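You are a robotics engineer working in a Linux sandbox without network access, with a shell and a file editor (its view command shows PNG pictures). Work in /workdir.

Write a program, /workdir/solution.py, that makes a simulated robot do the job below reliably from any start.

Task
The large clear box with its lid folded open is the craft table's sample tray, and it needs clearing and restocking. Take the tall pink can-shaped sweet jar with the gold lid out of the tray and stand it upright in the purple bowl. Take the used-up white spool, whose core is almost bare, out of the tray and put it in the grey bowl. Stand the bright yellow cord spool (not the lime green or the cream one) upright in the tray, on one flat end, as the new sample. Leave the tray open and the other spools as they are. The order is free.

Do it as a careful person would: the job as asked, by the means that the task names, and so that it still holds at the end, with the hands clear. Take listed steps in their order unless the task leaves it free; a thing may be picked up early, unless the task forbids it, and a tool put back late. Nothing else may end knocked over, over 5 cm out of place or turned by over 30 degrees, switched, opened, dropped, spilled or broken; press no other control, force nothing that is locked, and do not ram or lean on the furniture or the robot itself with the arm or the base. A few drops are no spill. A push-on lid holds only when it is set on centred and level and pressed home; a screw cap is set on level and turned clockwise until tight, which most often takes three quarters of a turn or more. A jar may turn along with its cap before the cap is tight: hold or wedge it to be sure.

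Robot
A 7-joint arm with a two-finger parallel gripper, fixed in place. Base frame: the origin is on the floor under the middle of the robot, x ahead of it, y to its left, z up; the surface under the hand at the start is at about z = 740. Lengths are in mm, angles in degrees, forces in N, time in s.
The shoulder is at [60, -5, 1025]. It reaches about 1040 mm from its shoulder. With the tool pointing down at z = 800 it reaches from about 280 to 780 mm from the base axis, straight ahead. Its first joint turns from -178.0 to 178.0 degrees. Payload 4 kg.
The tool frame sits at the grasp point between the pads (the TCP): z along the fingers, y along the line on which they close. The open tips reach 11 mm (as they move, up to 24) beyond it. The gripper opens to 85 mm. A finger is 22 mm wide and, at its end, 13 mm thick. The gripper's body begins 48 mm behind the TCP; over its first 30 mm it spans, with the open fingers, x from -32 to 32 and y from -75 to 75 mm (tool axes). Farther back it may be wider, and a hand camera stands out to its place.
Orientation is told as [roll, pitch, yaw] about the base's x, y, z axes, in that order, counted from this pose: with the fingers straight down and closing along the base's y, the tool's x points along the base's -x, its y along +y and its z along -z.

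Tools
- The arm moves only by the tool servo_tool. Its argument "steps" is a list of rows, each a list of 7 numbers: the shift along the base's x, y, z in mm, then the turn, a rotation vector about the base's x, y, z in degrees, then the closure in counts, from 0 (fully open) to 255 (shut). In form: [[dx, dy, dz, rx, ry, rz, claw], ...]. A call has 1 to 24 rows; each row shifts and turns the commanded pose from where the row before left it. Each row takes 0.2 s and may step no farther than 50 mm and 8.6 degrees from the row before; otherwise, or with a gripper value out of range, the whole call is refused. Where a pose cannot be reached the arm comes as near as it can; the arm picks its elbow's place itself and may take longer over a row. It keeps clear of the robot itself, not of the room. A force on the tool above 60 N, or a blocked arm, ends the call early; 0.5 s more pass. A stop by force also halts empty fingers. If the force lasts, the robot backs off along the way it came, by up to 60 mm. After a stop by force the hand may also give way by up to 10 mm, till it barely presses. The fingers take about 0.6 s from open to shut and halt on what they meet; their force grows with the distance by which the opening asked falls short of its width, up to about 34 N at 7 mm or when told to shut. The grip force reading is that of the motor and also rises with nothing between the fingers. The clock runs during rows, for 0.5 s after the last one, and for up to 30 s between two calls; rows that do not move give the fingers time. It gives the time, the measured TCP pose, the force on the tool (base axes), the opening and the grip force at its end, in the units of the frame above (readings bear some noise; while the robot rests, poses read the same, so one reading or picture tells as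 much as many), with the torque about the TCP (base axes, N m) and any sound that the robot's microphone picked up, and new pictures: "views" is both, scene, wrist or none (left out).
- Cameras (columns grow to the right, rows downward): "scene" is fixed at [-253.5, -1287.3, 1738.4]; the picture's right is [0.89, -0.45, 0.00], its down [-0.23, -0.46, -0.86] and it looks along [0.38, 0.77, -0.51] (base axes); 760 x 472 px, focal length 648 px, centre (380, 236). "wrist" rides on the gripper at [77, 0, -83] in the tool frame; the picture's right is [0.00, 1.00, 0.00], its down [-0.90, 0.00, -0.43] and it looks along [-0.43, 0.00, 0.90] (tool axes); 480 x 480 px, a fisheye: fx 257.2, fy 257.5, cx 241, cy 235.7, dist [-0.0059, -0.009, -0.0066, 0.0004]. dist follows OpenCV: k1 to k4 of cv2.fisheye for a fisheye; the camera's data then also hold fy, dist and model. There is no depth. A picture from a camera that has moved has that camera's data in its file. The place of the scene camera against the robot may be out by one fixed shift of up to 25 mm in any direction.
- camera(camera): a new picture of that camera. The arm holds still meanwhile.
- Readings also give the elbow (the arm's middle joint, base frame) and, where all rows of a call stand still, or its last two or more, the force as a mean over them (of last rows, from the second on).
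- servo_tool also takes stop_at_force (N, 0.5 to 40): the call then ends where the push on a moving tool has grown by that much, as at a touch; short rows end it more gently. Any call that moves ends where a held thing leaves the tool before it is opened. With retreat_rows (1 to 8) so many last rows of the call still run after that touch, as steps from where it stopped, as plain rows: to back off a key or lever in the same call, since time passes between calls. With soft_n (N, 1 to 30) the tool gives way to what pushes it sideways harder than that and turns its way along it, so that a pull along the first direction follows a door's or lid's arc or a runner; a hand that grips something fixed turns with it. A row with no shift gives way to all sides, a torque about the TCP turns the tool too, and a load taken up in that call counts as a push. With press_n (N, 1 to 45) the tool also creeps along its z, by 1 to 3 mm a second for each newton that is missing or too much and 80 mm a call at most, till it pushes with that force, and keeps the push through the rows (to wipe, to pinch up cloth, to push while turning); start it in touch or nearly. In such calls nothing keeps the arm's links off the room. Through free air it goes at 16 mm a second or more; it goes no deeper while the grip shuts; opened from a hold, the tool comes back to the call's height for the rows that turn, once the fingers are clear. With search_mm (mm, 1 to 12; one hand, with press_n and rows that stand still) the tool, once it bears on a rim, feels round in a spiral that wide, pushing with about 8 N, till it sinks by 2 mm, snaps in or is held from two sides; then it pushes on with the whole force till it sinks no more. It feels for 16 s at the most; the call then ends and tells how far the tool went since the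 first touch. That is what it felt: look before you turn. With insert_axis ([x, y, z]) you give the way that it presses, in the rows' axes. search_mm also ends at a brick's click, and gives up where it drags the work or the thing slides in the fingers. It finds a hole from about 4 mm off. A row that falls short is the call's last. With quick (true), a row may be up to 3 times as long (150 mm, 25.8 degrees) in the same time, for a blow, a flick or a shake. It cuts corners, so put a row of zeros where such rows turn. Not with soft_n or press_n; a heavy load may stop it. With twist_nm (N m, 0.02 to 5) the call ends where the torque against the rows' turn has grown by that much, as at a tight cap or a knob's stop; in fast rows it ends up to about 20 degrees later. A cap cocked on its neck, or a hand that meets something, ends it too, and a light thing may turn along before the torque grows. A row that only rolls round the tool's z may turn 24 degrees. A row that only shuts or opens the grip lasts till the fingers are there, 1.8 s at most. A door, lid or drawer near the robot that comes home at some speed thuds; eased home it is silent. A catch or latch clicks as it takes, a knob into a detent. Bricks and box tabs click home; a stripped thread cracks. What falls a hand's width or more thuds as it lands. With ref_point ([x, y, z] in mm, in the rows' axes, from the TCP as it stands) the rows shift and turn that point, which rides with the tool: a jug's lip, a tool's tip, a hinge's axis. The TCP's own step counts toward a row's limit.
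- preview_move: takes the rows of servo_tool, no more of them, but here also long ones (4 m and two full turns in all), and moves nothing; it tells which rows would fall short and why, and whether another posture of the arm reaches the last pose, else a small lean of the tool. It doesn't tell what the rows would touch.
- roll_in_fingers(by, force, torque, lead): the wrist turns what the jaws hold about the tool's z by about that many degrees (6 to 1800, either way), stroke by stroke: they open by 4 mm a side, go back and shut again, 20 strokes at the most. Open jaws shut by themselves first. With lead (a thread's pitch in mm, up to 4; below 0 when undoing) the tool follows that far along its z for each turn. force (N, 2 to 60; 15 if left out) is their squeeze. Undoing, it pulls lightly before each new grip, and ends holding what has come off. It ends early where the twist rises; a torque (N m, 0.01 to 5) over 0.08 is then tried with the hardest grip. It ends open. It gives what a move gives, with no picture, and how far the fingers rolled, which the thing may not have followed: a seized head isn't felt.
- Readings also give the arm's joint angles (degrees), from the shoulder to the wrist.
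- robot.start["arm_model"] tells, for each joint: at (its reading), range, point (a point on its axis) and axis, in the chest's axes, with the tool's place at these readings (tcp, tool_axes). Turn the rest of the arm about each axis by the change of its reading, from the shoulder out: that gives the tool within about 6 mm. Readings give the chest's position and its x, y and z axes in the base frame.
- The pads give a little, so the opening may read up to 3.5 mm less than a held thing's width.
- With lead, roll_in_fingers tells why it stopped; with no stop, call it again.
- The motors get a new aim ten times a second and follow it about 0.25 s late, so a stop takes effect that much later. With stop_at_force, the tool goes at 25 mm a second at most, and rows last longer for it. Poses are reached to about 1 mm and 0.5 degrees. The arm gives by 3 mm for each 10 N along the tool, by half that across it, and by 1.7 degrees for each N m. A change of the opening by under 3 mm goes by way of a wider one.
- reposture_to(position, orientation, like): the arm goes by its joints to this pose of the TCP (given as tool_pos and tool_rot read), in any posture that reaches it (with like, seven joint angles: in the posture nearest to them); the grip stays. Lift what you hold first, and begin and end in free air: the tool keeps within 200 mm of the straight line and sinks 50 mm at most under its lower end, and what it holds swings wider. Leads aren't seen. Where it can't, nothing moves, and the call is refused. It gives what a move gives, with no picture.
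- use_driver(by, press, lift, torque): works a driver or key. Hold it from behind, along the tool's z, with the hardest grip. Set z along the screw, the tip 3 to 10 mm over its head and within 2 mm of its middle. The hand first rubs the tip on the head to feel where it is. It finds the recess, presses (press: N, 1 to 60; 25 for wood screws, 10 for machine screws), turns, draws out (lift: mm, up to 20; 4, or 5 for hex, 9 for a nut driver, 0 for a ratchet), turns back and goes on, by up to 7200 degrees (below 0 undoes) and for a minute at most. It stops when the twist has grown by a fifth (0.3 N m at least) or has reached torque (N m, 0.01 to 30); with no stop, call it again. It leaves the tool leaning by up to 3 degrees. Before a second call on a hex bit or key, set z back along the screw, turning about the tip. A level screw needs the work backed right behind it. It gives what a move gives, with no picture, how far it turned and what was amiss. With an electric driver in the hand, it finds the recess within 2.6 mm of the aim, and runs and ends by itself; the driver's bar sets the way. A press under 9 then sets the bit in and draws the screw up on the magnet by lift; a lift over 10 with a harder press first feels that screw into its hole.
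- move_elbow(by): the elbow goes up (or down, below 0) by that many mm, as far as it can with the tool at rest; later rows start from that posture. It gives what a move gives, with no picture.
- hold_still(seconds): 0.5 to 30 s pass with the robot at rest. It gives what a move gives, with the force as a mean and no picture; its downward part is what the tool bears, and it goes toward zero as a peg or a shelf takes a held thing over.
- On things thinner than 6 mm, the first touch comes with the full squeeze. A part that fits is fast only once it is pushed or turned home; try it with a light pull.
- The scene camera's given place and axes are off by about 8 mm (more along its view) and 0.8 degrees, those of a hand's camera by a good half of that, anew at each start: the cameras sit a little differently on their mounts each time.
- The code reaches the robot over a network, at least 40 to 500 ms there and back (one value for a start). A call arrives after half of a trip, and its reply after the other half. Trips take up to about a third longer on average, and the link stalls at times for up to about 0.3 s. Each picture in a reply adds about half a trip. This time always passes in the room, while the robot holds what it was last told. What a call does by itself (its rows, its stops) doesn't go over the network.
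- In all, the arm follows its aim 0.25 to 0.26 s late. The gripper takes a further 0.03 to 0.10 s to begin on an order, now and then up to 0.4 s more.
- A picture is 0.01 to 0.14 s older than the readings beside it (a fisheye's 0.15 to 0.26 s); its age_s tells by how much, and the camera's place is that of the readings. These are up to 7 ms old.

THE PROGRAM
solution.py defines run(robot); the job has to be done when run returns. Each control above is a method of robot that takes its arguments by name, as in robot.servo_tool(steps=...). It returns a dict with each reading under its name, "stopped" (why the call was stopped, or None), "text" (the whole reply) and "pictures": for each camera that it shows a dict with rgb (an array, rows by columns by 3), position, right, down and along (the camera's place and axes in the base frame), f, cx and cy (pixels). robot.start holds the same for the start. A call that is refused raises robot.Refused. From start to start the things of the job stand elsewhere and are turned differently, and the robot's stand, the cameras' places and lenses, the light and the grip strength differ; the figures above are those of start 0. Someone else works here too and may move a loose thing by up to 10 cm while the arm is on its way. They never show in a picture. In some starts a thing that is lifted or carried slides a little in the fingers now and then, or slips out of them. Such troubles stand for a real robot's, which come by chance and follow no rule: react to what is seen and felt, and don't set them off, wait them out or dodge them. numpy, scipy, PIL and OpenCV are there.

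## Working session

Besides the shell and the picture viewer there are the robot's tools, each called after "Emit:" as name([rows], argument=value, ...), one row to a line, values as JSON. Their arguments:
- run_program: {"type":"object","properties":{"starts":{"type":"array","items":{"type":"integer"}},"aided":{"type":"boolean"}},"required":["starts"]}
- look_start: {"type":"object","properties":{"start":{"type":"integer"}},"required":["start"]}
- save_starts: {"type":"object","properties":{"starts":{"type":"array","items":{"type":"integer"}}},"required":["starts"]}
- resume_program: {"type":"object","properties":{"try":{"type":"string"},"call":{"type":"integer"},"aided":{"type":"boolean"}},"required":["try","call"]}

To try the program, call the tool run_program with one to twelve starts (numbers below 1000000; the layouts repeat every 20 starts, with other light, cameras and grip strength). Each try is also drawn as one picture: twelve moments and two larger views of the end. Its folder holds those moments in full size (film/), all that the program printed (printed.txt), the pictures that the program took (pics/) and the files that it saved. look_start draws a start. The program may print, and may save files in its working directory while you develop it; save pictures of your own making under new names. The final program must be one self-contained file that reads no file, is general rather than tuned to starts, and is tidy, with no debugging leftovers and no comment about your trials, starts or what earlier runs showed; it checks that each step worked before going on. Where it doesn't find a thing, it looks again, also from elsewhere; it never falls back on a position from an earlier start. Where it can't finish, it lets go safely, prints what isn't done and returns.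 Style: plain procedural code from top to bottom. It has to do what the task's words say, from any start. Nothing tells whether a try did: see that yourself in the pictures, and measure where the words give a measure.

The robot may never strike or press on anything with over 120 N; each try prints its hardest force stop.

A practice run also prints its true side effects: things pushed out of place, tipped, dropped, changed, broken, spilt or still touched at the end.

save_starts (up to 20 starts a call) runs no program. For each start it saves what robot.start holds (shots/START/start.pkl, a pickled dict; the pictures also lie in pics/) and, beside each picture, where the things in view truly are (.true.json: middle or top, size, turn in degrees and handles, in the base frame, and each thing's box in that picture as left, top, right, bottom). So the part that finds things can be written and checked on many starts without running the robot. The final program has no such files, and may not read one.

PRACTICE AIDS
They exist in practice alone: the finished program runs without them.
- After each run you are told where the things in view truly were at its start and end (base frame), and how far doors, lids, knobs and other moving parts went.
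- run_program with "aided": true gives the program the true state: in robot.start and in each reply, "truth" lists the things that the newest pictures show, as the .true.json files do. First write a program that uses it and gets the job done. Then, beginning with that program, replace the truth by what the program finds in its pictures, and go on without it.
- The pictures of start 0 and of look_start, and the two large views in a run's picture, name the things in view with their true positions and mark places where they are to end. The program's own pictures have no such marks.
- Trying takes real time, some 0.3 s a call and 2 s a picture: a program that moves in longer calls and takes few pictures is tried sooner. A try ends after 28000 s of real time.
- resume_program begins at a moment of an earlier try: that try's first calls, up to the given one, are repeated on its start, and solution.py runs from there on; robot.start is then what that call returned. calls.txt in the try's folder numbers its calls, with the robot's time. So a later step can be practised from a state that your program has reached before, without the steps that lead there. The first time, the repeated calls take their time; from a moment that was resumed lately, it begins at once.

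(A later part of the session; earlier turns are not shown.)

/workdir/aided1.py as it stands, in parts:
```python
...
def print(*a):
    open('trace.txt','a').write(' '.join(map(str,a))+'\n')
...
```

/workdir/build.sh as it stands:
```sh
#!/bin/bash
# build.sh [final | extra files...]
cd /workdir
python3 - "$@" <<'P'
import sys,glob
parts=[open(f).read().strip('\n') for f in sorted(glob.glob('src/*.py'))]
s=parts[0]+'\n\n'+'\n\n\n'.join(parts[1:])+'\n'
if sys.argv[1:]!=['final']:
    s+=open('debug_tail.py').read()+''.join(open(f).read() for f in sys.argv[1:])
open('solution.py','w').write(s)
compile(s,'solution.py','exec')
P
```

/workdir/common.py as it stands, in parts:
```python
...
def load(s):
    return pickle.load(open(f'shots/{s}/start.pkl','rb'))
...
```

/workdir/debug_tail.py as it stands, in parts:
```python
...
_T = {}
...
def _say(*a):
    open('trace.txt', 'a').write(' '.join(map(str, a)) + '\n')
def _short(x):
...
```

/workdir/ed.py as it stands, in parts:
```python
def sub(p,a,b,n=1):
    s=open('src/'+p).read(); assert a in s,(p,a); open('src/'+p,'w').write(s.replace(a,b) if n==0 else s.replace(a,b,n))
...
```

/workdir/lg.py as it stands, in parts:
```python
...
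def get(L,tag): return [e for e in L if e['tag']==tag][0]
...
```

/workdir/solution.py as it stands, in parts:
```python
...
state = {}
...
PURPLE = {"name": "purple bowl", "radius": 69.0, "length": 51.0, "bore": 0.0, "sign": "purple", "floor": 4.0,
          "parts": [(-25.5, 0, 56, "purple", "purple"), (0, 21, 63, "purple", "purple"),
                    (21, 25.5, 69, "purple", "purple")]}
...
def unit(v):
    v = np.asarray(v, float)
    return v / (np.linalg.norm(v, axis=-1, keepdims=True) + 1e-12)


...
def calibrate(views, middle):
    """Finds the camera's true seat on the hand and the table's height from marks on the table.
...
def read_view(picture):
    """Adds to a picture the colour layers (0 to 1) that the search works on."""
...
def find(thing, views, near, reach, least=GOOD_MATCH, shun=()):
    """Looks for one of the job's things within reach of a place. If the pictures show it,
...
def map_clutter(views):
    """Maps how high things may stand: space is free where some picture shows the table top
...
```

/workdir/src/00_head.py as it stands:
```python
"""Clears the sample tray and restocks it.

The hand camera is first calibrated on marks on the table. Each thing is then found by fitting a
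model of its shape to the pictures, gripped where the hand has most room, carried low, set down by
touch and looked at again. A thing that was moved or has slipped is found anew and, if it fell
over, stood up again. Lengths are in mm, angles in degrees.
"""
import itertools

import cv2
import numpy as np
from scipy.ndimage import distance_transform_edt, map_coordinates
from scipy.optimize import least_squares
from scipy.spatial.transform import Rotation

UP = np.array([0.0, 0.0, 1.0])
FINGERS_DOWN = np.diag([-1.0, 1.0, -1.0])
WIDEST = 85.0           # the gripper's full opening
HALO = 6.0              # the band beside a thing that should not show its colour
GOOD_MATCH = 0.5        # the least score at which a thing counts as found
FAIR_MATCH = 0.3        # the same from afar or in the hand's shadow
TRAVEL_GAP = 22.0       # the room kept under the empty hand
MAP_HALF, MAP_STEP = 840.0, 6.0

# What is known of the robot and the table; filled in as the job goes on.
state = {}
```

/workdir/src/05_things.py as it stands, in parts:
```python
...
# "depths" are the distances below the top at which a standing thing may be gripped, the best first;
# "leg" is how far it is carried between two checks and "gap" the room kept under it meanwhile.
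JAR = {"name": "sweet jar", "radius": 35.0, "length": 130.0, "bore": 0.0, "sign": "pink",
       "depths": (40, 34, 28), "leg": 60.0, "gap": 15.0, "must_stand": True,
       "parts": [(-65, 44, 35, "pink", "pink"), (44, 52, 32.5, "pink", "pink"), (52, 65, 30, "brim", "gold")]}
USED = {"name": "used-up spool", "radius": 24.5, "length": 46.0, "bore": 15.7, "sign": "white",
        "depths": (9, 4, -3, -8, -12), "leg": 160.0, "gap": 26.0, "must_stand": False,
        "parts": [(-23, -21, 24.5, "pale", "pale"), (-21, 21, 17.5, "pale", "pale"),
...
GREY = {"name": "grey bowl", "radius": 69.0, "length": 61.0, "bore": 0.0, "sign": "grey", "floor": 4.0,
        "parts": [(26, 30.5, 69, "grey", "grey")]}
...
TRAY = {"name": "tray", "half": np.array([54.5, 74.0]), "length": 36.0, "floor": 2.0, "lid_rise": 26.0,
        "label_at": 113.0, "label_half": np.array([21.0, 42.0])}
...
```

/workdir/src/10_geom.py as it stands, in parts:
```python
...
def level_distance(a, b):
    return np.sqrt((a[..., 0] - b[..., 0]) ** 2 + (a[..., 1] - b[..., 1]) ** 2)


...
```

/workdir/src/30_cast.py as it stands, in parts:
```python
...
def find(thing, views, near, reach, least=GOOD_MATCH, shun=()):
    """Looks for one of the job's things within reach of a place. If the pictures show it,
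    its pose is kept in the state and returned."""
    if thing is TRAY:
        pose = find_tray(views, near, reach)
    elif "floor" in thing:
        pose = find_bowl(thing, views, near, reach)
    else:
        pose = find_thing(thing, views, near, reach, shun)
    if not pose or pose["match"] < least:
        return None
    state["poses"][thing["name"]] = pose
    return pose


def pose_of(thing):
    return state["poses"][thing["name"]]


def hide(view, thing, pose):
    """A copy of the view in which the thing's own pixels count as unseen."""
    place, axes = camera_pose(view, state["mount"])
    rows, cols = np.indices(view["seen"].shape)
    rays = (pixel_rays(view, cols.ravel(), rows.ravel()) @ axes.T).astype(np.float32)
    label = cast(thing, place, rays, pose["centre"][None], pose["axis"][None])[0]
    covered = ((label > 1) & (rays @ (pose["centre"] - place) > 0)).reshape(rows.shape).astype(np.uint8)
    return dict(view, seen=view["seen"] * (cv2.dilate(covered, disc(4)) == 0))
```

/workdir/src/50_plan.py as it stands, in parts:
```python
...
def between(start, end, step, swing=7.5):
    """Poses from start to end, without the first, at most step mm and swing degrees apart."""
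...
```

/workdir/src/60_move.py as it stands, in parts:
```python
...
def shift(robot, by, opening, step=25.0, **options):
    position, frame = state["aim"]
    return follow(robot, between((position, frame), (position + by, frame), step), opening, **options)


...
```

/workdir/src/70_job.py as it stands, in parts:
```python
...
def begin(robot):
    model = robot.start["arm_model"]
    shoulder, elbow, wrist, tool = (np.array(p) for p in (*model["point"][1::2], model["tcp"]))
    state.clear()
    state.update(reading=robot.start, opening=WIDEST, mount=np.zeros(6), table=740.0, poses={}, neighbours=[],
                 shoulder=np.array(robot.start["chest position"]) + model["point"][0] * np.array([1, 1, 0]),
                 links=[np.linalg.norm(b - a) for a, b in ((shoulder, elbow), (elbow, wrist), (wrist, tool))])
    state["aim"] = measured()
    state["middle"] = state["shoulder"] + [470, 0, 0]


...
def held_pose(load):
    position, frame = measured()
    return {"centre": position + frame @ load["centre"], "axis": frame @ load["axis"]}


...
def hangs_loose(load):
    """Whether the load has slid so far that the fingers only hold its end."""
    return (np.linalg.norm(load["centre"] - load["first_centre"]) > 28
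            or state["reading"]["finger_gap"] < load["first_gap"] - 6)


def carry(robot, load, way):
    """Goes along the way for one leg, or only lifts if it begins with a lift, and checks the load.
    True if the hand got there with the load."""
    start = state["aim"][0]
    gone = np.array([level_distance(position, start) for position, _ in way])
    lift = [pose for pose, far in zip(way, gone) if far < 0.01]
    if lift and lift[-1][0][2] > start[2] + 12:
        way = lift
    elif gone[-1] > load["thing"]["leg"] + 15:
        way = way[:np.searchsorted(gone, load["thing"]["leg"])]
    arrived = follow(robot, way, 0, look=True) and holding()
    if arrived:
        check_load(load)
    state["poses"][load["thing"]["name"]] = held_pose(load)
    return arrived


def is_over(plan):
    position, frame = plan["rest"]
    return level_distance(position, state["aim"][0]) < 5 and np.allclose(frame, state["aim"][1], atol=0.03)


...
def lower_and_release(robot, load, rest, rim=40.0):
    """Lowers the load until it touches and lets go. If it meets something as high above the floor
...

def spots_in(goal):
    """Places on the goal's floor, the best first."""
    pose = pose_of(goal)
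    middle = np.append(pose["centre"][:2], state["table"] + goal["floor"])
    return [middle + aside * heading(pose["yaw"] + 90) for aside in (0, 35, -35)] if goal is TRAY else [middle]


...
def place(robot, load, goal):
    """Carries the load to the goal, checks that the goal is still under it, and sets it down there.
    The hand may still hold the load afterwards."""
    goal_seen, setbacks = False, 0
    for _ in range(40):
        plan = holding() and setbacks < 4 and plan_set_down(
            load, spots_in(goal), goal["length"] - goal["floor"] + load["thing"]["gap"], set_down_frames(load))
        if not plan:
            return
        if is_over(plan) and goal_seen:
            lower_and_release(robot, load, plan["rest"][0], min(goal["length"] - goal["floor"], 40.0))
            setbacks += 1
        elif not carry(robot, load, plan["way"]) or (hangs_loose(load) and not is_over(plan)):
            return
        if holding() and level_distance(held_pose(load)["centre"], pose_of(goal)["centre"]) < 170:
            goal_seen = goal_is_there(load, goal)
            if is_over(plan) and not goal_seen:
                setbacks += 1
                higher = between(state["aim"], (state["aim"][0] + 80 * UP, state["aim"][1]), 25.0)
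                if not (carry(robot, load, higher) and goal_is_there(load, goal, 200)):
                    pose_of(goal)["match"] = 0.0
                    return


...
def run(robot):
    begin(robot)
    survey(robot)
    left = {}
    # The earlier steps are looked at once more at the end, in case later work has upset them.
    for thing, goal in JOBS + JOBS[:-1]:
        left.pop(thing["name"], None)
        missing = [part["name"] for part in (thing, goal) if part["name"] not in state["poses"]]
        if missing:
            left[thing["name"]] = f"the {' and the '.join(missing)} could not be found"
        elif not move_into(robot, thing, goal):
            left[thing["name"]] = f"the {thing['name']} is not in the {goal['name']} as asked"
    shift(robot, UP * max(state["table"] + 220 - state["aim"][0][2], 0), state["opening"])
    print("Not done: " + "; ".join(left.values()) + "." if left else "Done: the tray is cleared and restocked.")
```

View /workdir/v/a.png

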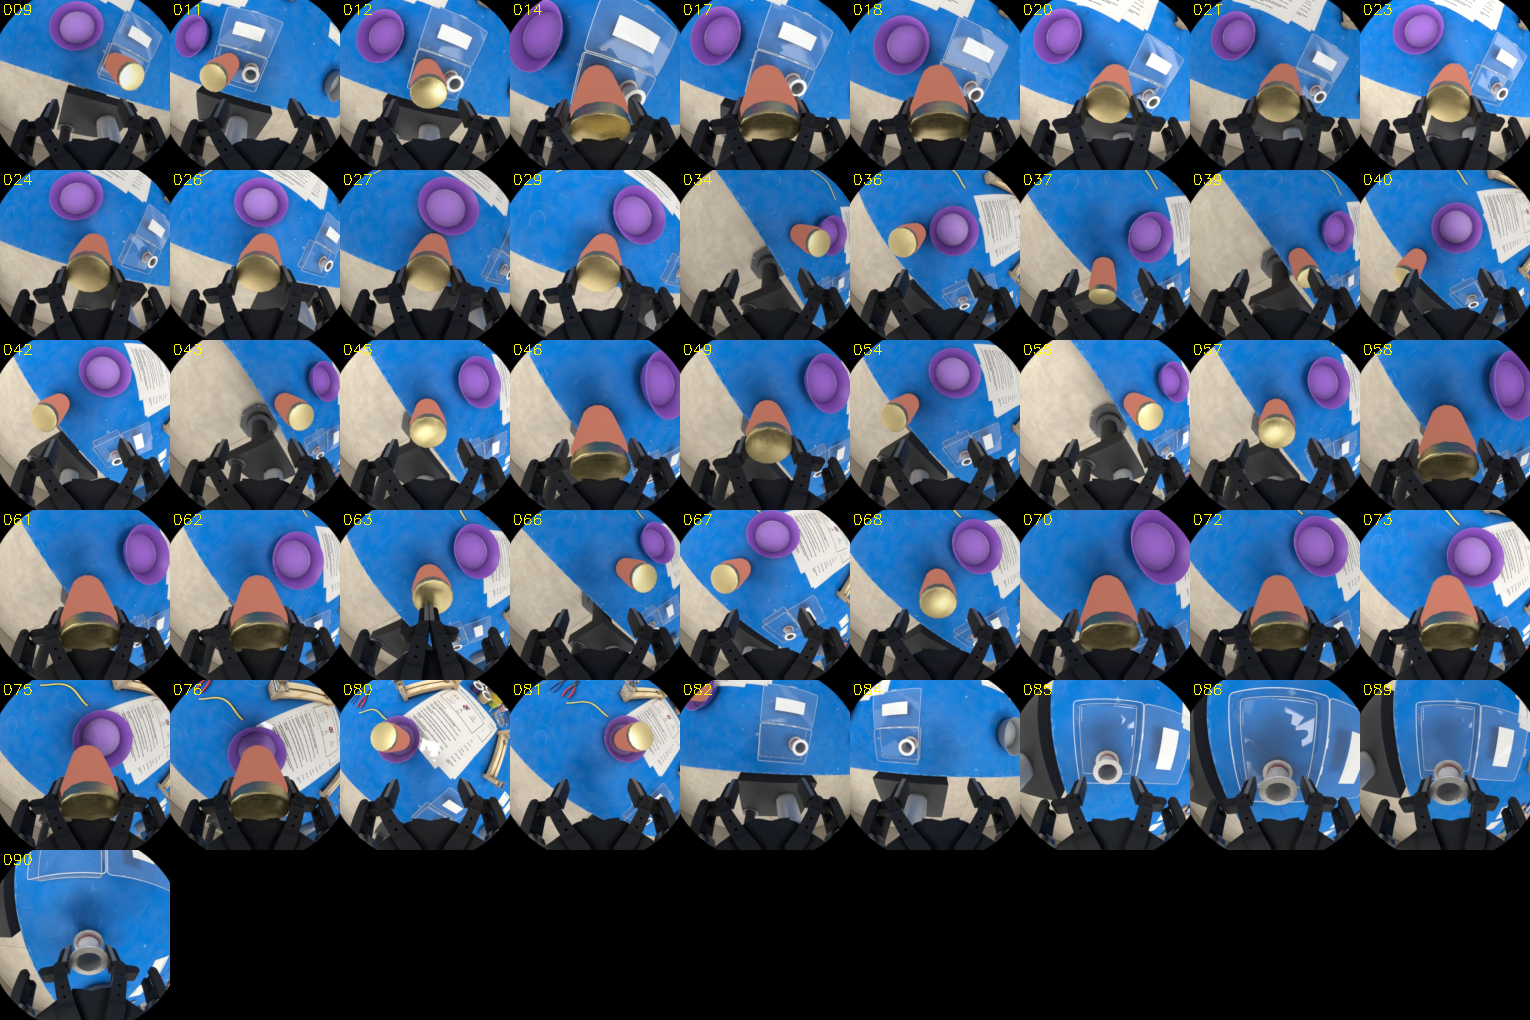

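View /workdir/v/b.png

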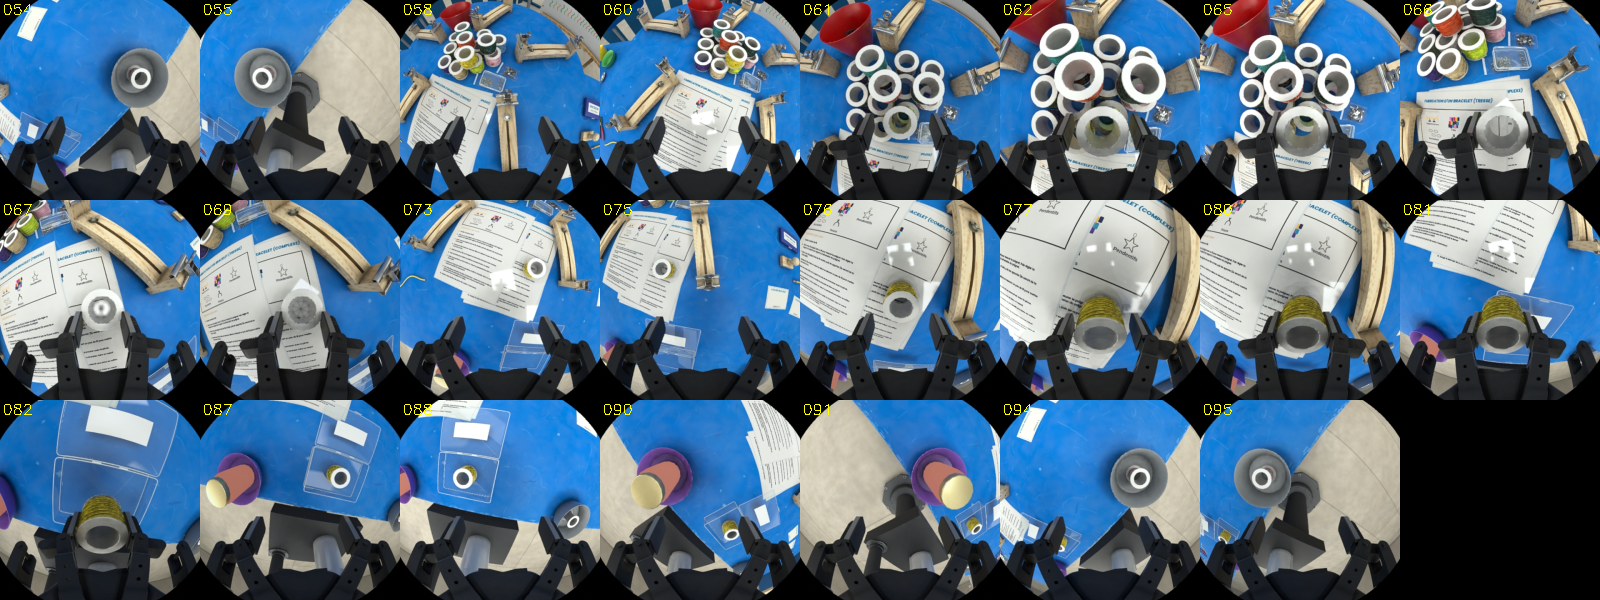

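```bash
cd /workdir && cp solution.py /tmp/solution_final_021.py && cp -r src /tmp/src_bak_021 && ./build.sh && cat tt.sh && cat sm.py | head -40
```

```text
#!/bin/bash
# tt.sh run-folder : trace
cat runs/$1/trace.txt | cut -c1-${2:-230}
import sys,glob,re,os
for d in sorted(glob.glob(f'runs/{sys.argv[1]}*'),key=lambda d:int(d.split('start')[1])):
    T=open(d+'/trace.txt').read().splitlines()
    calls=[l for l in T if l.startswith('#')]
    ev=[];n='#0'
    for l in T:
        if l.startswith('#'):
            n=l.split()[0]
            if 'the held' in l: ev.append(n+' SLIP')
            elif 'STOP' in l and 'the force on the too' not in l: ev.append(n+l[l.index('STOP')-1:][:40])
        elif (re.search(r'-> (None|False|inf)',l) or 'has_moved' in l or 'hangs_loose' in l) and not re.match(r'\s+(is_in|check_load|restore)',l): ev.append(n+' '+' '.join(l.split()[:2]))
        elif 'REFUSED' in l or 'Error' in l or 'free_spots' in l: ev.append(n+' '+l.strip()[:80])
    print(os.path.basename(d),len(calls),open(d+'/printed.txt').read().strip()[-60:] if os.path.exists(d+'/printed.txt') else '','|','; '.join(ev)[:500])
```

Emit:
run_program(starts=[220,229], aided=true)

```text
start 220: the program ran to its end; ended at 287 s after 60 calls; force stops 0; side effects: none; picture: runs/022_start220/film.png
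truly, at the start (base frame, mm): sealed fruit drop jar middle [320.0, 93.0, 807.0], turned -90.0 degrees; kit bowl middle [387.0, 242.0, 765.0], turned -16.0 degrees; used-up cord spool middle [320.0, 17.0, 765.0], turned -90.0 degrees; slop bowl middle [400.0, -343.0, 770.0], turned 71.0 degrees; cord spool middle [882.0, 165.0, 808.0], turned -90.0 degrees; card box middle [320.0, 60.0, 758.0], turned -90.0 degrees; second jig outer clip lever middle [595.0, -10.0, 829.0], turned to -2.0 degrees (shut -2.0, open 24.0); letter clip middle [612.0, -5.0, 839.0], turned 15.0 degrees; card box lid middle [432.0, 60.0, 783.0], turned to 170.0 degrees (shut 0.0, open 170.0); workshop card middle [600.0, -260.0, 740.0], turned -85.0 degrees; bracelet jig middle [696.0, 18.0, 784.0], turned 15.0 degrees
truly, at the end (base frame, mm): sealed fruit drop jar middle [388.0, 242.0, 809.0], turned -89.0 degrees; kit bowl middle [387.0, 242.0, 765.0], turned -16.0 degrees; used-up cord spool middle [400.0, -343.0, 767.0], turned -120.0 degrees; slop bowl middle [400.0, -343.0, 770.0], turned 71.0 degrees; cord spool middle [320.0, 58.0, 765.0], turned -147.0 degrees; card box middle [320.0, 60.0, 758.0], turned -90.0 degrees; workshop card middle [585.0, -400.0, 740.0], turned -97.0 degrees; spare clip lever middle [591.0, -528.0, 752.0], turned to -35.0 degrees (shut -35.0, open 24.0); workshop card middle [600.0, -260.0, 740.0], turned -85.0 degrees; letter clip middle [597.0, -539.0, 762.0], turned -65.0 degrees; dial middle [560.0, -620.0, 788.0], turned to 0.0 degrees (shut 0.0, open 355.0); session timer middle [560.0, -620.0, 757.0], turned -90.0 degrees; pencil middle [690.0, -410.0, 744.0], turned -82.0 degrees
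truly, parts that move: second jig outer clip lever turns from -2 (shut) to 24 (open) degrees: -2 at the start, -2 to -2 on the way, -2 at the end; card box lid turns from 0 (shut) to 170 (open) degrees: 170 at the start, 170 to 170 on the way, 170 at the end; second jig sliding post slides from 0 (shut) to 140 (open) mm: 0 at the start, 0 to 0 on the way, 0 at the end; second jig inner clip lever turns from -2 (shut) to 24 (open) degrees: -2 at the start, -2 to -2 on the way, -2 at the end; second jig wing nut turns from 0 (shut) to 180 (open) degrees: 0 at the start, 0 to 0 on the way, 0 at the end; first jig outer clip lever turns from -2 (shut) to 24 (open) degrees: -2 at the start, -2 to -2 on the way, -2 at the end; first jig sliding post slides from 0 (shut) to 140 (open) mm: 0 at the start, 0 to 0 on the way, 0 at the end; red pliers arm turns from 0 (shut) to 10 (open) degrees: -0 at the start, -0 to -0 on the way, -0 at the end
Done: the tray is cleared and restocked.

start 229: the program ran to its end; ended at 297 s after 67 calls; force stops 0; side effects: none; picture: runs/022_start229/film.png
truly, at the start (base frame, mm): sealed fruit drop jar middle [320.0, 93.0, 807.0], turned -90.0 degrees; kit bowl middle [264.0, 307.0, 765.0], turned 18.0 degrees; used-up cord spool middle [320.0, 17.0, 765.0], turned -90.0 degrees; slop bowl middle [259.0, -287.0, 770.0], turned -102.0 degrees; cord spool middle [882.0, 165.0, 808.0], turned -90.0 degrees; card box middle [320.0, 60.0, 758.0], turned -90.0 degrees; card box lid middle [431.0, 60.0, 783.0], turned to 170.0 degrees (shut 0.0, open 170.0); second jig outer clip lever middle [595.0, -10.0, 829.0], turned to -2.0 degrees (shut -2.0, open 24.0); letter clip middle [612.0, -5.0, 839.0], turned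 15.0 degrees; bracelet jig middle [696.0, 19.0, 784.0], turned 15.0 degrees; second jig sliding post middle [727.0, 27.0, 784.0], slid to 0.0 (shut 0.0, open 140.0); complex bracelet instruction sheet middle [670.0, 198.0, 740.0]; simple bracelet instruction sheet middle [670.0, 201.0, 740.0]; second jig inner clip lever middle [781.0, 41.0, 829.0], turned to -2.0 degrees (shut -2.0, open 24.0); braid bracelet instruction sheet middle [673.0, 254.0, 741.0]; letter clip middle [798.0, 45.0, 839.0], turned 15.0 degrees
truly, at the end (base frame, mm): sealed fruit drop jar middle [267.0, 308.0, 809.0], turned -99.0 degrees; kit bowl middle [264.0, 307.0, 765.0], turned 18.0 degrees; used-up cord spool middle [261.0, -287.0, 767.0], turned -90.0 degrees; slop bowl middle [259.0, -287.0, 770.0], turned -102.0 degrees; cord spool middle [319.0, 61.0, 765.0], turned -142.0 degrees; card box middle [320.0, 61.0, 758.0], turned -90.0 degrees
truly, parts that move: card box lid turns from 0 (shut) to 170 (open) degrees: 170 at the start, 170 to 170 on the way, 170 at the end; second jig outer clip lever turns from -2 (shut) to 24 (open) degrees: -2 at the start, -2 to -2 on the way, -2 at the end; second jig sliding post slides from 0 (shut) to 140 (open) mm: 0 at the start, 0 to 0 on the way, 0 at the end; second jig inner clip lever turns from -2 (shut) to 24 (open) degrees: -2 at the start, -2 to -2 on the way, -2 at the end; second jig wing nut turns from 0 (shut) to 180 (open) degrees: 0 at the start, 0 to 0 on the way, 0 at the end; first jig outer clip lever turns from -2 (shut) to 24 (open) degrees: -2 at the start, -2 to -2 on the way, -2 at the end; first jig sliding post slides from 0 (shut) to 140 (open) mm: 0 at the start, 0 to 0 on the way, 0 at the end; red pliers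 arm turns from 0 (shut) to 10 (open) degrees: -0 at the start, -0 to -0 on the way, -0 at the end
Done: the tray is cleared and restocked.
```

```bash
cd /workdir && cp /tmp/solution_final_021.py solution.py && python3 sm.py 022; cat > t15.py <<'E'
import json,glob,os,sys,cv2,numpy as np
exec(open('/tmp/solution_final_021.py').read())
d=sys.argv[1]
def pic(f):
    j=json.load(open(f[:-4]+'.json')); j['rgb']=cv2.imread(f)[...,::-1].copy(); return j
F={int(os.path.basename(f)[:3]):f for f in sorted(glob.glob(f'runs/{d}/pics/*wrist.png'))}
K=sorted(F)
state.update(mount=np.zeros(6),table=740.,poses={},neighbours=[],middle=np.array([530.,0,1025]))
V=[read_view(pic(F[k])) for k in K[:5]]
calibrate(V,state['middle']);map_clutter(V)
near=np.array([400,260,765.])
for k in K:
    if int(sys.argv[2])<=k<=int(sys.argv[3]):
        v=read_view(pic(F[k]))
        y=np.array(v['right']); z=-0.43*np.array(v['down'])+0.9*np.array(v['along']); z=unit(z); x=np.cross(y,z)
        tcp=np.array(v['position'])-77*x+83*z
        p=find(PURPLE,[v],near,200,0.2)
        if p: near=p['centre']
        print(k,'tcp',tcp.round(),'z',z.round(2),'bowl',p and p['centre'].round(),p and round(p['match'],2))
E
python3 t15.py 021_start220 12 76; ls runs/021_start220/film; sed -n 9,18p runs/021_start220/calls.txt
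```

```text
022_start220 61 Done: the tray is cleared and restocked. | #21P has_moved used-up; #21P pick used-up
022_start229 68 Done: the tray is cleared and restocked. | #11P hangs_loose ->; #11P free_spots sweet -> ([410,233,742],[410,-117,742],[480,-117,742],[420,303,742])
12 tcp [319.  93. 908.] z [ 0. -0. -1.] bowl [386. 241. 768.] 0.98
14 tcp [319.  92. 835.] z [ 0.  0. -1.] bowl [386. 241. 768.] 0.85
17 tcp [319.  93. 883.] z [ 0.  0. -1.] bowl [386. 240. 768.] 0.97
18 tcp [337. 135. 898.] z [ 0.  0. -1.] bowl [387. 241. 768.] 0.97
20 tcp [358. 178. 902.] z [ 0.01 -0.01 -1.  ] bowl [425. 328. 768.] 0.98
21 tcp [356. 177. 933.] z [ 0.  0. -1.] bowl [425. 327. 768.] 0.97
23 tcp [326. 215. 930.] z [ 0.04  0.01 -1.  ] bowl [425. 327. 768.] 0.97
24 tcp [300. 258. 930.] z [ 0.07  0.03 -1.  ] bowl [424. 328. 768.] 0.97
26 tcp [300. 301. 929.] z [ 0.1   0.03 -0.99] bowl [424. 328. 768.] 0.96
27 tcp [299. 342. 885.] z [ 0.13  0.05 -0.99] bowl [424. 329. 768.] 0.93
29 tcp [301. 396. 878.] z [ 0.13  0.04 -0.99] bowl [424. 329. 768.] 0.98
34 tcp [207. 415. 940.] z [ 0.04  0.07 -1.  ] bowl [425. 329. 768.] 0.92
36 tcp [360. 319. 939.] z [ 0.04  0.07 -1.  ] bowl [425. 329. 768.] 0.95
37 tcp [316. 383. 908.] z [-0. -0. -1.] bowl [425. 329. 768.] 0.97
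39 tcp [223. 405. 940.] z [ 0.04  0.07 -1.  ] bowl [426. 329. 768.] 0.9
40 tcp [374. 304. 939.] z [ 0.04  0.07 -1.  ] bowl [425. 329. 768.] 0.97
42 tcp [323. 258. 939.] z [-0.  0. -1.] bowl [425. 328. 768.] 0.97
43 tcp [169. 352. 940.] z [-0.  0. -1.] bowl [426. 328. 768.] 0.88
45 tcp [254. 318. 909.] z [-0. -0. -1.] bowl [425. 329. 768.] 0.96
46 tcp [254. 318. 835.] z [-0. -0. -1.] bowl [427. 327. 768.] 0.83
49 tcp [254. 318. 869.] z [-0.  0. -1.] bowl [425. 329. 768.] 0.93
54 tcp [325. 261. 939.] z [ 0.01 -0.   -1.  ] bowl [425. 328. 768.] 0.98
55 tcp [171. 354. 939.] z [ 0.01 -0.   -1.  ] bowl [426. 328. 768.] 0.88
57 tcp [257. 321. 908.] z [ 0.01 -0.   -1.  ] bowl [425. 329. 768.] 0.96
58 tcp [257. 320. 834.] z [ 0.01 -0.   -1.  ] bowl [427. 328. 768.] 0.84
61 tcp [257. 322. 868.] z [ 0.01 -0.   -1.  ] bowl [425. 329. 768.] 0.93
62 tcp [303. 323. 895.] z [ 0.01 -0.   -1.  ] bowl [425. 329. 768.] 0.97
63 tcp [349. 324. 899.] z [ 0. -0. -1.] bowl [507. 341. 768.] 0.97
66 tcp [267. 368. 939.] z [ 0.02  0.02 -1.  ] bowl [508. 341. 768.] 0.91
67 tcp [401. 249. 939.] z [ 0.02  0.02 -1.  ] bowl [507. 340. 768.] 0.93
68 tcp [362. 332. 907.] z [ 0.  0. -1.] bowl [507. 341. 768.] 0.94
70 tcp [362. 333. 834.] z [ 0.  0. -1.] bowl [507. 341. 768.] 0.93
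72 tcp [362. 333. 882.] z [ 0.  0. -1.] bowl [507. 341. 768.] 0.96
73 tcp [408. 335. 899.] z [ 0.  0. -1.] bowl [507. 342. 768.] 0.92
75 tcp [453. 338. 900.] z [ 0.  0. -1.] bowl [508. 341. 768.] 0.94
76 tcp [506. 340. 899.] z [ 0.  0. -1.] bowl [508. 341. 768.] 0.96
00_0s.png
01_19s.png
02_75s.png
03_103s.png
04_127s.png
05_154s.png
06_185s.png
07_230s.png
08_276s.png
09_348s.png
10_412s.png
11_464s.png
9 72.2 s servo_tool
10 74.9 s servo_tool
11 77.6 s servo_tool
12 81.2 s servo_tool
13 85.2 s servo_tool
14 89.5 s servo_tool
15 93.0 s servo_tool
16 96.5 s servo_tool
17 99.6 s servo_tool
18 102.9 s servo_tool
```

```bash
cd /workdir && cat > /tmp/e.py <<'E'
import sys; sys.path.insert(0,'/workdir')
from ed import *
sub('00_head.py','''MAP_HALF, MAP_STEP''','''LEG = 60.0              # the farthest that a load is carried between two checks
MAP_HALF, MAP_STEP''')
sub('00_head.py','''touch and looked at again. A thing that was moved or has slipped is found anew and, if it fell
over, stood up again. Lengths are in mm, angles in degrees.''','''touch and looked at again. A thing that was moved or has slipped is found anew and, if it fell
over, stood up again; a bowl that it pushed aside is drawn back. Lengths are in mm, angles in degrees.''')
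sub('05_things.py','''# "leg" is how far it is carried between two checks and "gap" the room kept under it meanwhile.''','''# "gap" is the room kept under it while it is carried.''')
sub('05_things.py',' "leg": 60.0,','')
sub('05_things.py',' "leg": 160.0,','',0)
sub('30_cast.py','''    state["poses"][thing["name"]] = pose
    return pose


def pose_of(thing):
    return state["poses"][thing["name"]]
''','''    state["poses"][thing["name"]] = pose
    if not is_astray(thing):
        state["homes"].pop(thing["name"], None)
    return pose


def pose_of(thing):
    return state["poses"][thing["name"]]


def is_astray(bowl):
    """Whether a bowl stands well away from where it was before a slipping load came down by it."""
    home = state["homes"].get(bowl["name"])
    return home is not None and level_distance(pose_of(bowl)["centre"], home) > 25
''')
sub('70_job.py','''    state.update(reading=robot.start, opening=WIDEST, mount=np.zeros(6), table=740.0, poses={}, neighbours=[],
''','''    state.update(reading=robot.start, opening=WIDEST, mount=np.zeros(6), table=740.0,
                 poses={}, homes={}, neighbours=[],
''')
sub('70_job.py','''def carry(robot, load, way):''','''def doubt_bowls_by(thing):
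    """Notes where the bowls stood that a slipping thing may have struck, and has them looked at again."""
    for bowl in (PURPLE, GREY):
        was = state["poses"].get(bowl["name"])
        if was and level_distance(was["centre"], pose_of(thing)["centre"]) < bowl["radius"] + thing["radius"] + 20:
            state["homes"].setdefault(bowl["name"], was["centre"])
            was["match"] = 0.0


def carry(robot, load, way):''')
sub('70_job.py','''    start = state["aim"][0]
    gone =''','''    start, seat = state["aim"][0], load["centre"]
    gone =''')
sub('70_job.py','''    elif gone[-1] > load["thing"]["leg"] + 15:
        way = way[:np.searchsorted(gone, load["thing"]["leg"])]''','''    elif gone[-1] > LEG + 15:
        way = way[:np.searchsorted(gone, LEG)]''')
sub('70_job.py','''    state["poses"][load["thing"]["name"]] = held_pose(load)
    return arrived
''','''    state["poses"][load["thing"]["name"]] = held_pose(load)
    if not arrived or hangs_loose(load) or np.linalg.norm(load["centre"] - seat) > 8:
        doubt_bowls_by(load["thing"])
    return arrived
''')
sub('70_job.py','''def spots_in(goal):''','''def draw_back(robot, load, rest, bowl):
    """Dips the load into a bowl that is astray, slides the bowl home with it and lifts the load out again."""
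    start, frame = state["aim"]
    back = (state["homes"][bowl["name"]] - pose_of(bowl)["centre"]) * [1, 1, 0]
    play = unit(back) * (0.78 * bowl["radius"] - load["thing"]["radius"])
    for by in (rest + 20 * UP - start, back + play, -play):
        if not shift(robot, by, 0, step=5.0, stop_at_force=5):
            break
    pose_of(bowl)["centre"] = pose_of(bowl)["centre"] + (state["aim"][0] - start) * [1, 1, 0]
    carry(robot, load, between(state["aim"], (np.append(state["aim"][0][:2], start[2]), frame), 25.0))


def spots_in(goal):''')
sub('70_job.py','''        if is_over(plan) and goal_seen:
            lower_and_release(robot, load, plan["rest"][0], min(goal["length"] - goal["floor"], 40.0))
            setbacks += 1
''','''        if is_over(plan) and goal_seen:
            if is_astray(goal) and setbacks < 2:
                draw_back(robot, load, plan["rest"][0], goal)
            else:
                lower_and_release(robot, load, plan["rest"][0], min(goal["length"] - goal["floor"], 40.0))
            setbacks += 1
''')
sub('70_job.py','''    shift(robot, UP * max(state["table"] + 220''','''    for bowl in filter(is_astray, (PURPLE, GREY)):
        left[bowl["name"]] = f"the {bowl['name']} was pushed aside and is not back in its place"
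    shift(robot, UP * max(state["table"] + 220''')
E
python3 /tmp/e.py && cat debug_tail.py | head -70; grep -n "state.update\|homes" t1.py dev.py | head
```

```text
# ======== development only ========
import pickle, time, traceback
_LOG = []
_T = {}
_ARM = {'arm_model': {'at': [-4.84, 27.94, 36.0, 78.24, -16.3, 78.98, -139.27], 'range': [[-175.0, 175.0], [-126.0, 126.0], [-175.0, 175.0], [2.0, 145.0], [-175.0, 175.0], [-117.0, 117.0], [-175.0, 175.0]], 'point': [[60.0, 0.0, -128.4], [59.5, -5.4, 0.0], [157.2, -20.0, 185.9], [259.2, -23.5, 370.0], [417.9, -152.1, 328.4], [496.8, -219.8, 308.2], [497.0, -219.7, 140.7]], 'axis': [[0.0, 0.0, 1.0], [0.0843, 0.9964, 0.0], [-0.4669, 0.0395, -0.8835], [0.5857, 0.7623, -0.2754], [-0.7438, 0.6405, 0.191], [0.6526, 0.7577, 0.0001], [-0.0002, 0.0, 1.0]], 'slides': [False, False, False, False, False, False, False], 'tcp': [497.0, -219.7, -1.3], 'tool_axes': [[-1.0, 0.0001, -0.0002], [0.0001, 1.0, 0.0], [0.0002, 0.0, -1.0]]}}
def _say(*a):
    open('trace.txt', 'a').write(' '.join(map(str, a)) + '\n')
def _short(x):
    if isinstance(x, dict):
        if 'rgb' in x: return 'view'
        if 'parts' in x or 'half' in x: return x['name'].split()[0]
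        return '{' + ' '.join(f'{_short(v)}' for k, v in x.items() if k not in ('way', 'thing', 'total', 'first_centre', 'first_gap')) + '}'
    if isinstance(x, np.ndarray):
        if x.shape == (3, 3) and np.abs(x).max() <= 1.01: return 'rpy' + str(np.round(Rotation.from_matrix(x @ FINGERS_DOWN).as_euler('xyz', degrees=True)).astype(int).tolist())
        return 'UP' if x.shape == (3,) and (x == UP).all() else str((np.round(x, 2) if np.abs(x).max(initial=0) <= 1 else np.round(x).astype(int)).tolist()).replace(' ', '')
    if isinstance(x, (list, tuple)): return '(' + ','.join(_short(v) for v in x[:8]) + ')'
    if isinstance(x, (float, np.floating)): return f'{x:.2f}'
    return '' if isinstance(x, _Proxy) else str(x)
def _wrap(name):
    f = globals()[name]
    def g(*a, **k):
        t = time.process_time(); r = f(*a, **k)
        extra = ''
        if name == 'calibrate': extra = _short(state['mount']) + _short(state['table'])
        if name == 'check_load': extra = _short(a[0])
        if name == 'check_load':
            if _T.get('load') == extra: return r
            _T['load'] = extra
        if name == 'plan_set_down':
            if _T.get('plan') == _short(r): return r
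            _T['plan'] = _short(r)
        if name in ('hangs_loose', 'has_moved') and not r: return r
        _say(f'  {name}', ' '.join(_short(x) for x in a if isinstance(x, dict) and 'name' in x), '->', _short(r), extra, f'[{time.process_time() - t:.0f}s]' if time.process_time() - t > 4 else '')
        return r
    globals()[name] = g
for _n in _WRAP if '_WRAP' in globals() else ('calibrate', 'find', 'hangs_loose', 'has_moved', 'plan_grasp', 'plan_set_down', 'pick', 'check_load', 'find_neighbours', 'is_in', 'free_spots', 'move_into', 'restore'):
    if _n in globals(): _wrap(_n)
class _Proxy:
    def __init__(s, robot): s._r = robot; s.start = dict(_ARM, **robot.start); s.Refused = robot.Refused; s.n = 0; s._note('start', {}, robot.start)
    def _note(s, name, k, r):
        tt = ''
        tr = r.get('truth') or []
        if isinstance(tr, dict): tr = tr['things']
        seen = set()
        for t in tr:
            n = t['name']
            if n not in ('sealed fruit drop jar', 'used-up cord spool', 'cord spool', 'kit bowl', 'slop bowl', 'card box') or n in seen: continue
            seen.add(n)
            now = (t['centre'], t.get('tilt'))
            if n not in _T or np.linalg.norm(np.subtract(_T[n][0], now[0])) > 1.5 or abs(_T[n][1] - now[1]) > 3:
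                tt += f" |{n.replace('sealed fruit drop ', '').split()[0]} {','.join(str(round(x)) for x in t['centre'])} t{t.get('tilt')}"
                _T[n] = now
        if r.get('pictures'): _LOG.append(dict(tag=str(s.n), r={a: b for a, b in r.items() if a != 'pictures'}, pics=r['pictures'], mount=np.array(state.get('mount', np.zeros(6))), table=state.get('table', 740.)))
        _say(f"#{s.n}{'P' if r.get('pictures') else ''}", '' if name == 'servo_tool' else name[:5], ','.join(str(round(x)) for x in r['tool_pos']), ','.join(str(round(x)) for x in r['tool_rot']), f"g{round(r['finger_gap'])}", str(r['stopped'] or '').replace('stopped in ', 'STOP ')[:34], r.get('sound') or '', tt if s.n else '')
    def __getattr__(s, name):
        def f(**k):
            try: r = getattr(s._r, name)(**k)
            except s.Refused as e:
                s.n += 1; _say(s.n, name, 'REFUSED', e); raise
            s.n += 1; s._note(name, k, r); return r
        return f
_run = run
def run(robot):
    try: (_TEST if '_TEST' in globals() else _run)(_Proxy(robot))
    except Exception:
        _say(traceback.format_exc()); raise
    finally: pickle.dump(_LOG, open('log.pkl', 'wb'))
```

```bash
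cd /workdir && cat > h_home.py <<'E'

_place = place
def place(robot, load, goal):
    if goal is not TRAY and goal["name"] not in _T:
        _T[goal["name"]] = 1
        c = pose_of(goal)["centre"]
        by = (np.array([-60., 70, 0]) if c[0] > 340 else np.array([130., 60, 0])) * [1, np.sign(c[1]), 1]
        state["homes"][goal["name"]] = c + by
        _say('  HOME', _short(c + by))
    return _place(robot, load, goal)
E
./build.sh h_home.py
```

```text
(no output)
```

Emit:
run_program(starts=[0,9], aided=true)

```text
start 0: the program ran to its end; ended at 351 s after 89 calls; force stops 0; side effects: kit bowl was pushed out of place; slop bowl was pushed out of place; picture: runs/023_start0/film.png
truly, at the start (base frame, mm): sealed fruit drop jar middle [320.0, 93.0, 807.0], turned -90.0 degrees; kit bowl middle [387.0, 242.0, 765.0], turned -16.0 degrees; used-up cord spool middle [320.0, 17.0, 765.0], turned -90.0 degrees; slop bowl middle [400.0, -343.0, 770.0], turned 71.0 degrees; cord spool middle [882.0, 165.0, 808.0], turned -90.0 degrees; card box middle [320.0, 60.0, 758.0], turned -90.0 degrees; second jig outer clip lever middle [595.0, -10.0, 829.0], turned to -2.0 degrees (shut -2.0, open 24.0); workshop card middle [600.0, -260.0, 740.0], turned -85.0 degrees; letter clip middle [612.0, -5.0, 839.0], turned 15.0 degrees; workshop card middle [585.0, -400.0, 740.0], turned -97.0 degrees; rubber stamp middle [730.0, -270.0, 775.0], turned -84.0 degrees; card box lid middle [431.0, 60.0, 783.0], turned to 170.0 degrees (shut 0.0, open 170.0); pencil middle [690.0, -410.0, 744.0], turned -82.0 degrees; bracelet jig middle [696.0, 19.0, 784.0], turned 15.0 degrees; second jig sliding post middle [727.0, 27.0, 784.0], slid to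 0.0 (shut 0.0, open 140.0); spare clip lever middle [591.0, -527.0, 752.0], turned to -35.0 degrees (shut -35.0, open 24.0)
truly, at the end (base frame, mm): sealed fruit drop jar middle [331.0, 306.0, 809.0], turned -90.0 degrees; kit bowl middle [331.0, 308.0, 765.0], turned -16.0 degrees; used-up cord spool middle [336.0, -402.0, 767.0], turned -90.0 degrees; slop bowl middle [334.0, -403.0, 770.0], turned 78.0 degrees; cord spool middle [321.0, 60.0, 765.0], turned -146.0 degrees; card box middle [320.0, 60.0, 758.0], turned -90.0 degrees; workshop card middle [585.0, -400.0, 740.0], turned -97.0 degrees; dial middle [560.0, -620.0, 788.0], turned to 0.0 degrees (shut 0.0, open 355.0); spare clip lever middle [591.0, -527.0, 752.0], turned to -35.0 degrees (shut -35.0, open 24.0); letter clip middle [597.0, -539.0, 762.0], turned -65.0 degrees; session timer middle [560.0, -620.0, 757.0], turned -90.0 degrees
truly, parts that move: second jig outer clip lever turns from -2 (shut) to 24 (open) degrees: -2 at the start, -2 to -2 on the way, -2 at the end; card box lid turns from 0 (shut) to 170 (open) degrees: 170 at the start, 170 to 170 on the way, 170 at the end; second jig sliding post slides from 0 (shut) to 140 (open) mm: 0 at the start, 0 to 0 on the way, 0 at the end; spare clip lever turns from -35 (shut) to 24 (open) degrees: -35 at the start, -35 to -35 on the way, -35 at the end; second jig inner clip lever turns from -2 (shut) to 24 (open) degrees: -2 at the start, -2 to -2 on the way, -2 at the end; second jig wing nut turns from 0 (shut) to 180 (open) degrees: 0 at the start, 0 to 0 on the way, 0 at the end; first jig outer clip lever turns from -2 (shut) to 24 (open) degrees: -2 at the start, -2 to -2 on the way, -2 at the end; first jig sliding post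 slides from 0 (shut) to 140 (open) mm: 0 at the start, 0 to 0 on the way, 0 at the end
Done: the tray is cleared and restocked.

start 9: the program ran to its end; ended at 341 s after 81 calls; force stops 0; side effects: kit bowl was pushed out of place; slop bowl was pushed out of place; picture: runs/023_start9/film.png
truly, at the start (base frame, mm): sealed fruit drop jar middle [320.0, 93.0, 807.0], turned -90.0 degrees; kit bowl middle [264.0, 307.0, 765.0], turned 18.0 degrees; used-up cord spool middle [320.0, 17.0, 765.0], turned -90.0 degrees; slop bowl middle [259.0, -287.0, 770.0], turned -102.0 degrees; cord spool middle [882.0, 165.0, 808.0], turned -90.0 degrees; card box middle [320.0, 60.0, 758.0], turned -90.0 degrees; second jig outer clip lever middle [595.0, -10.0, 829.0], turned to -2.0 degrees (shut -2.0, open 24.0); workshop card middle [600.0, -260.0, 740.0], turned -85.0 degrees; letter clip middle [612.0, -5.0, 839.0], turned 15.0 degrees; workshop card middle [585.0, -400.0, 740.0], turned -97.0 degrees; rubber stamp middle [730.0, -270.0, 775.0], turned -84.0 degrees; card box lid middle [432.0, 60.0, 783.0], turned to 170.0 degrees (shut 0.0, open 170.0); pencil middle [690.0, -410.0, 744.0], turned -82.0 degrees; bracelet jig middle [696.0, 18.0, 784.0], turned 15.0 degrees; second jig sliding post middle [727.0, 27.0, 784.0], slid to 0.0 (shut 0.0, open 140.0); spare clip lever middle [591.0, -528.0, 752.0], turned to -35.0 degrees (shut -35.0, open 24.0)
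truly, at the end (base frame, mm): sealed fruit drop jar middle [385.0, 366.0, 809.0], turned -90.0 degrees; kit bowl middle [385.0, 367.0, 765.0], turned 15.0 degrees; used-up cord spool middle [388.0, -341.0, 767.0], turned -90.0 degrees; slop bowl middle [391.0, -343.0, 770.0], turned -102.0 degrees; cord spool middle [322.0, 61.0, 765.0], turned -146.0 degrees; card box middle [320.0, 60.0, 758.0], turned -90.0 degrees; workshop card middle [585.0, -400.0, 740.0], turned -97.0 degrees; spare clip lever middle [591.0, -528.0, 752.0], turned to -35.0 degrees (shut -35.0, open 24.0); workshop card middle [600.0, -260.0, 740.0], turned -85.0 degrees; letter clip middle [597.0, -539.0, 762.0], turned -65.0 degrees; dial middle [560.0, -620.0, 788.0], turned to 0.0 degrees (shut 0.0, open 355.0); session timer middle [560.0, -620.0, 757.0], turned -90.0 degrees
truly, parts that move: second jig outer clip lever turns from -2 (shut) to 24 (open) degrees: -2 at the start, -2 to -2 on the way, -2 at the end; card box lid turns from 0 (shut) to 170 (open) degrees: 170 at the start, 170 to 170 on the way, 170 at the end; second jig sliding post slides from 0 (shut) to 140 (open) mm: 0 at the start, 0 to 0 on the way, 0 at the end; spare clip lever turns from -35 (shut) to 24 (open) degrees: -35 at the start, -35 to -35 on the way, -35 at the end; second jig inner clip lever turns from -2 (shut) to 24 (open) degrees: -2 at the start, -2 to -2 on the way, -2 at the end; second jig wing nut turns from 0 (shut) to 180 (open) degrees: 0 at the start, 0 to 0 on the way, 0 at the end; first jig outer clip lever turns from -2 (shut) to 24 (open) degrees: -2 at the start, -2 to -2 on the way, -2 at the end; first jig sliding post slides from 0 (shut) to 140 (open) mm: 0 at the start,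 0 to 0 on the way, 0 at the end
Done: the tray is cleared and restocked.
```

```bash
cd /workdir && ./tt.sh 023_start0 120 | sed -n '/HOME/,/move_into used/p' | grep -v "plan_\|is_in" | head -75; grep -h "HOME" runs/023_start9/trace.txt
```

```text
  HOME [326,312,767]
#11P  320,93,882 0,0,-162 g61   
  check_load  -> None {[0,0,72] [0.03,-0.0,-1.0]} 
  hangs_loose  -> True  
  hangs_loose  -> True  
  free_spots sweet -> ([410,-117,741],[480,-117,741],[360,-167,741],[310,393,741])  
#12  320,93,882 0,0,-162 g61 STOP row 2: the force on the tool   
#13  320,93,882 0,0,-162 g77   
#14  300,127,909 0,0,-161 g77   
#15P  274,172,936 0,0,-160 g85   
#16P  336,2,937 0,0,-160 g85   
  find sweet -> {[320,93,808] UP 0.79}  
  find tray -> {0.00 1.92 [320,60,759]}  
  find purple -> {[386,242,767] UP 0.92}  
  find used-up -> {[321,17,771] UP 0.86}  
#17P  319,92,906 0,0,-162 g85   
#18P  320,92,833 0,0,-162 g85   
#19  320,92,834 0,0,-162 g70   
  pick sweet purple -> {[1,0,25] [0.0,-0.0,-1.0]}  
#20P  319,92,884 0,0,-162 g70    |jar 320,93,857 t0
  check_load  -> None {[1,0,25] [0.0,-0.0,-1.0]} 
  find purple -> {[386,241,767] UP 0.98}  
#21P  338,135,898 0,0,-162 g70    |jar 340,135,871 t0
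  find purple -> {[387,241,767] UP 0.97}  
#22P  356,177,897 0,0,-162 g70    |jar 358,178,870 t0
  find purple -> {[387,242,767] UP 0.96}  
#23P  386,242,897 0,0,-162 g70    |jar 387,242,870 t0
  find purple -> {[387,242,767] UP 0.97}  
#24  385,241,855 0,0,-162 g70    |jar 387,241,828 t0
#25  312,323,856 0,0,-162 g70    |jar 313,324,829 t0 |kit 331,308,765 t0
#26  324,310,855 0,0,-162 g70    |jar 326,310,828 t0
#27P  324,310,897 0,0,-162 g70    |jar 325,310,870 t0
  find purple -> {[331,308,767] UP 0.98}  
#28P  330,305,898 0,0,-162 g70    |jar 332,306,870 t0
  find purple -> {[331,308,767] UP 0.97}  
#29  330,306,836 0,0,-162 g70 STOP row 14: the force on the tool   |jar 331,306,809 t0
#30  330,305,836 0,0,-162 g85   
#31P  254,353,937 0,0,-131 g85   
#32P  388,235,936 0,0,-131 g85   
  find sweet -> {[331,305,811] UP 0.82}  
  find purple -> {[331,308,767] UP 0.96}  
  move_into sweet purple -> True  [28s]
#33P  301,106,937 0,0,-176 g85   
#34P  313,-74,936 0,0,-176 g85   
  find used-up -> {[319,17,766] UP 0.90}  
  find tray -> {0.00 2.04 [320,59,759]}  
#35P  319,17,829 0,0,-90 g65   
#36P  321,18,781 0,0,-90 g65   
#37  321,18,781 0,0,-90 g48   
  pick used-up grey -> {[-1,0,15] [0.0,-0.0,-1.0]}  
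  HOME [341,-413,772]
#38P  321,17,842 0,0,-90 g48    |used-up 321,16,826 t0
  check_load  -> None {[-1,0,15] [0.0,-0.0,-1.0]} 
#39P  332,-30,842 0,0,-90 g48    |used-up 332,-31,826 t0
#40P  342,-77,824 0,0,-90 g48    |used-up 342,-77,808 t0
#41P  352,-123,807 0,0,-90 g48    |used-up 352,-124,790 t0
#42P  362,-165,827 0,0,-90 g48    |used-up 362,-166,811 t0
#43P  372,-211,854 0,0,-90 g48    |used-up 373,-212,838 t0
  find grey -> {[401,-342,772] UP 0.87}  
#44P  382,-256,867 0,0,-90 g48    |used-up 382,-257,851 t0
  find grey -> None  
#45P  392,-302,867 0,0,-90 g48    |used-up 392,-302,851 t0
  find grey -> {[400,-344,772] UP 0.96}  
#46P  400,-341,866 0,0,-90 g48    |used-up 400,-342,850 t0
  find grey -> {[400,-343,772] UP 0.98}  
#47  401,-341,805 0,0,-90 g48    |used-up 401,-341,789 t0
#48  326,-429,804 0,0,-90 g48    |used-up 326,-430,788 t0 |slop 336,-399,770 t0
#49  323,-433,804 0,0,-90 g48    |used-up 323,-433,788 t0 |slop 334,-403,770 t0
#50  343,-411,805 0,0,-90 g48    |used-up 343,-411,788 t0
#51P  342,-410,868 0,0,-90 g48    |used-up 343,-411,852 t0
  find grey -> {[335,-403,772] UP 0.97}  
#52P  336,-402,868 0,0,-90 g48    |used-up 336,-402,852 t0
  find grey -> {[334,-403,772] UP 0.97}  
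#53  336,-402,783 0,0,-90 g48 STOP row 19: the force on the tool   |used-up 336,-402,767 t0
#54  336,-402,783 0,0,-90 g65   
  HOME [391,367,768]
  HOME [388,-348,773]
```

```bash
cd /workdir && ./build.sh
```

```text
(no output)
```

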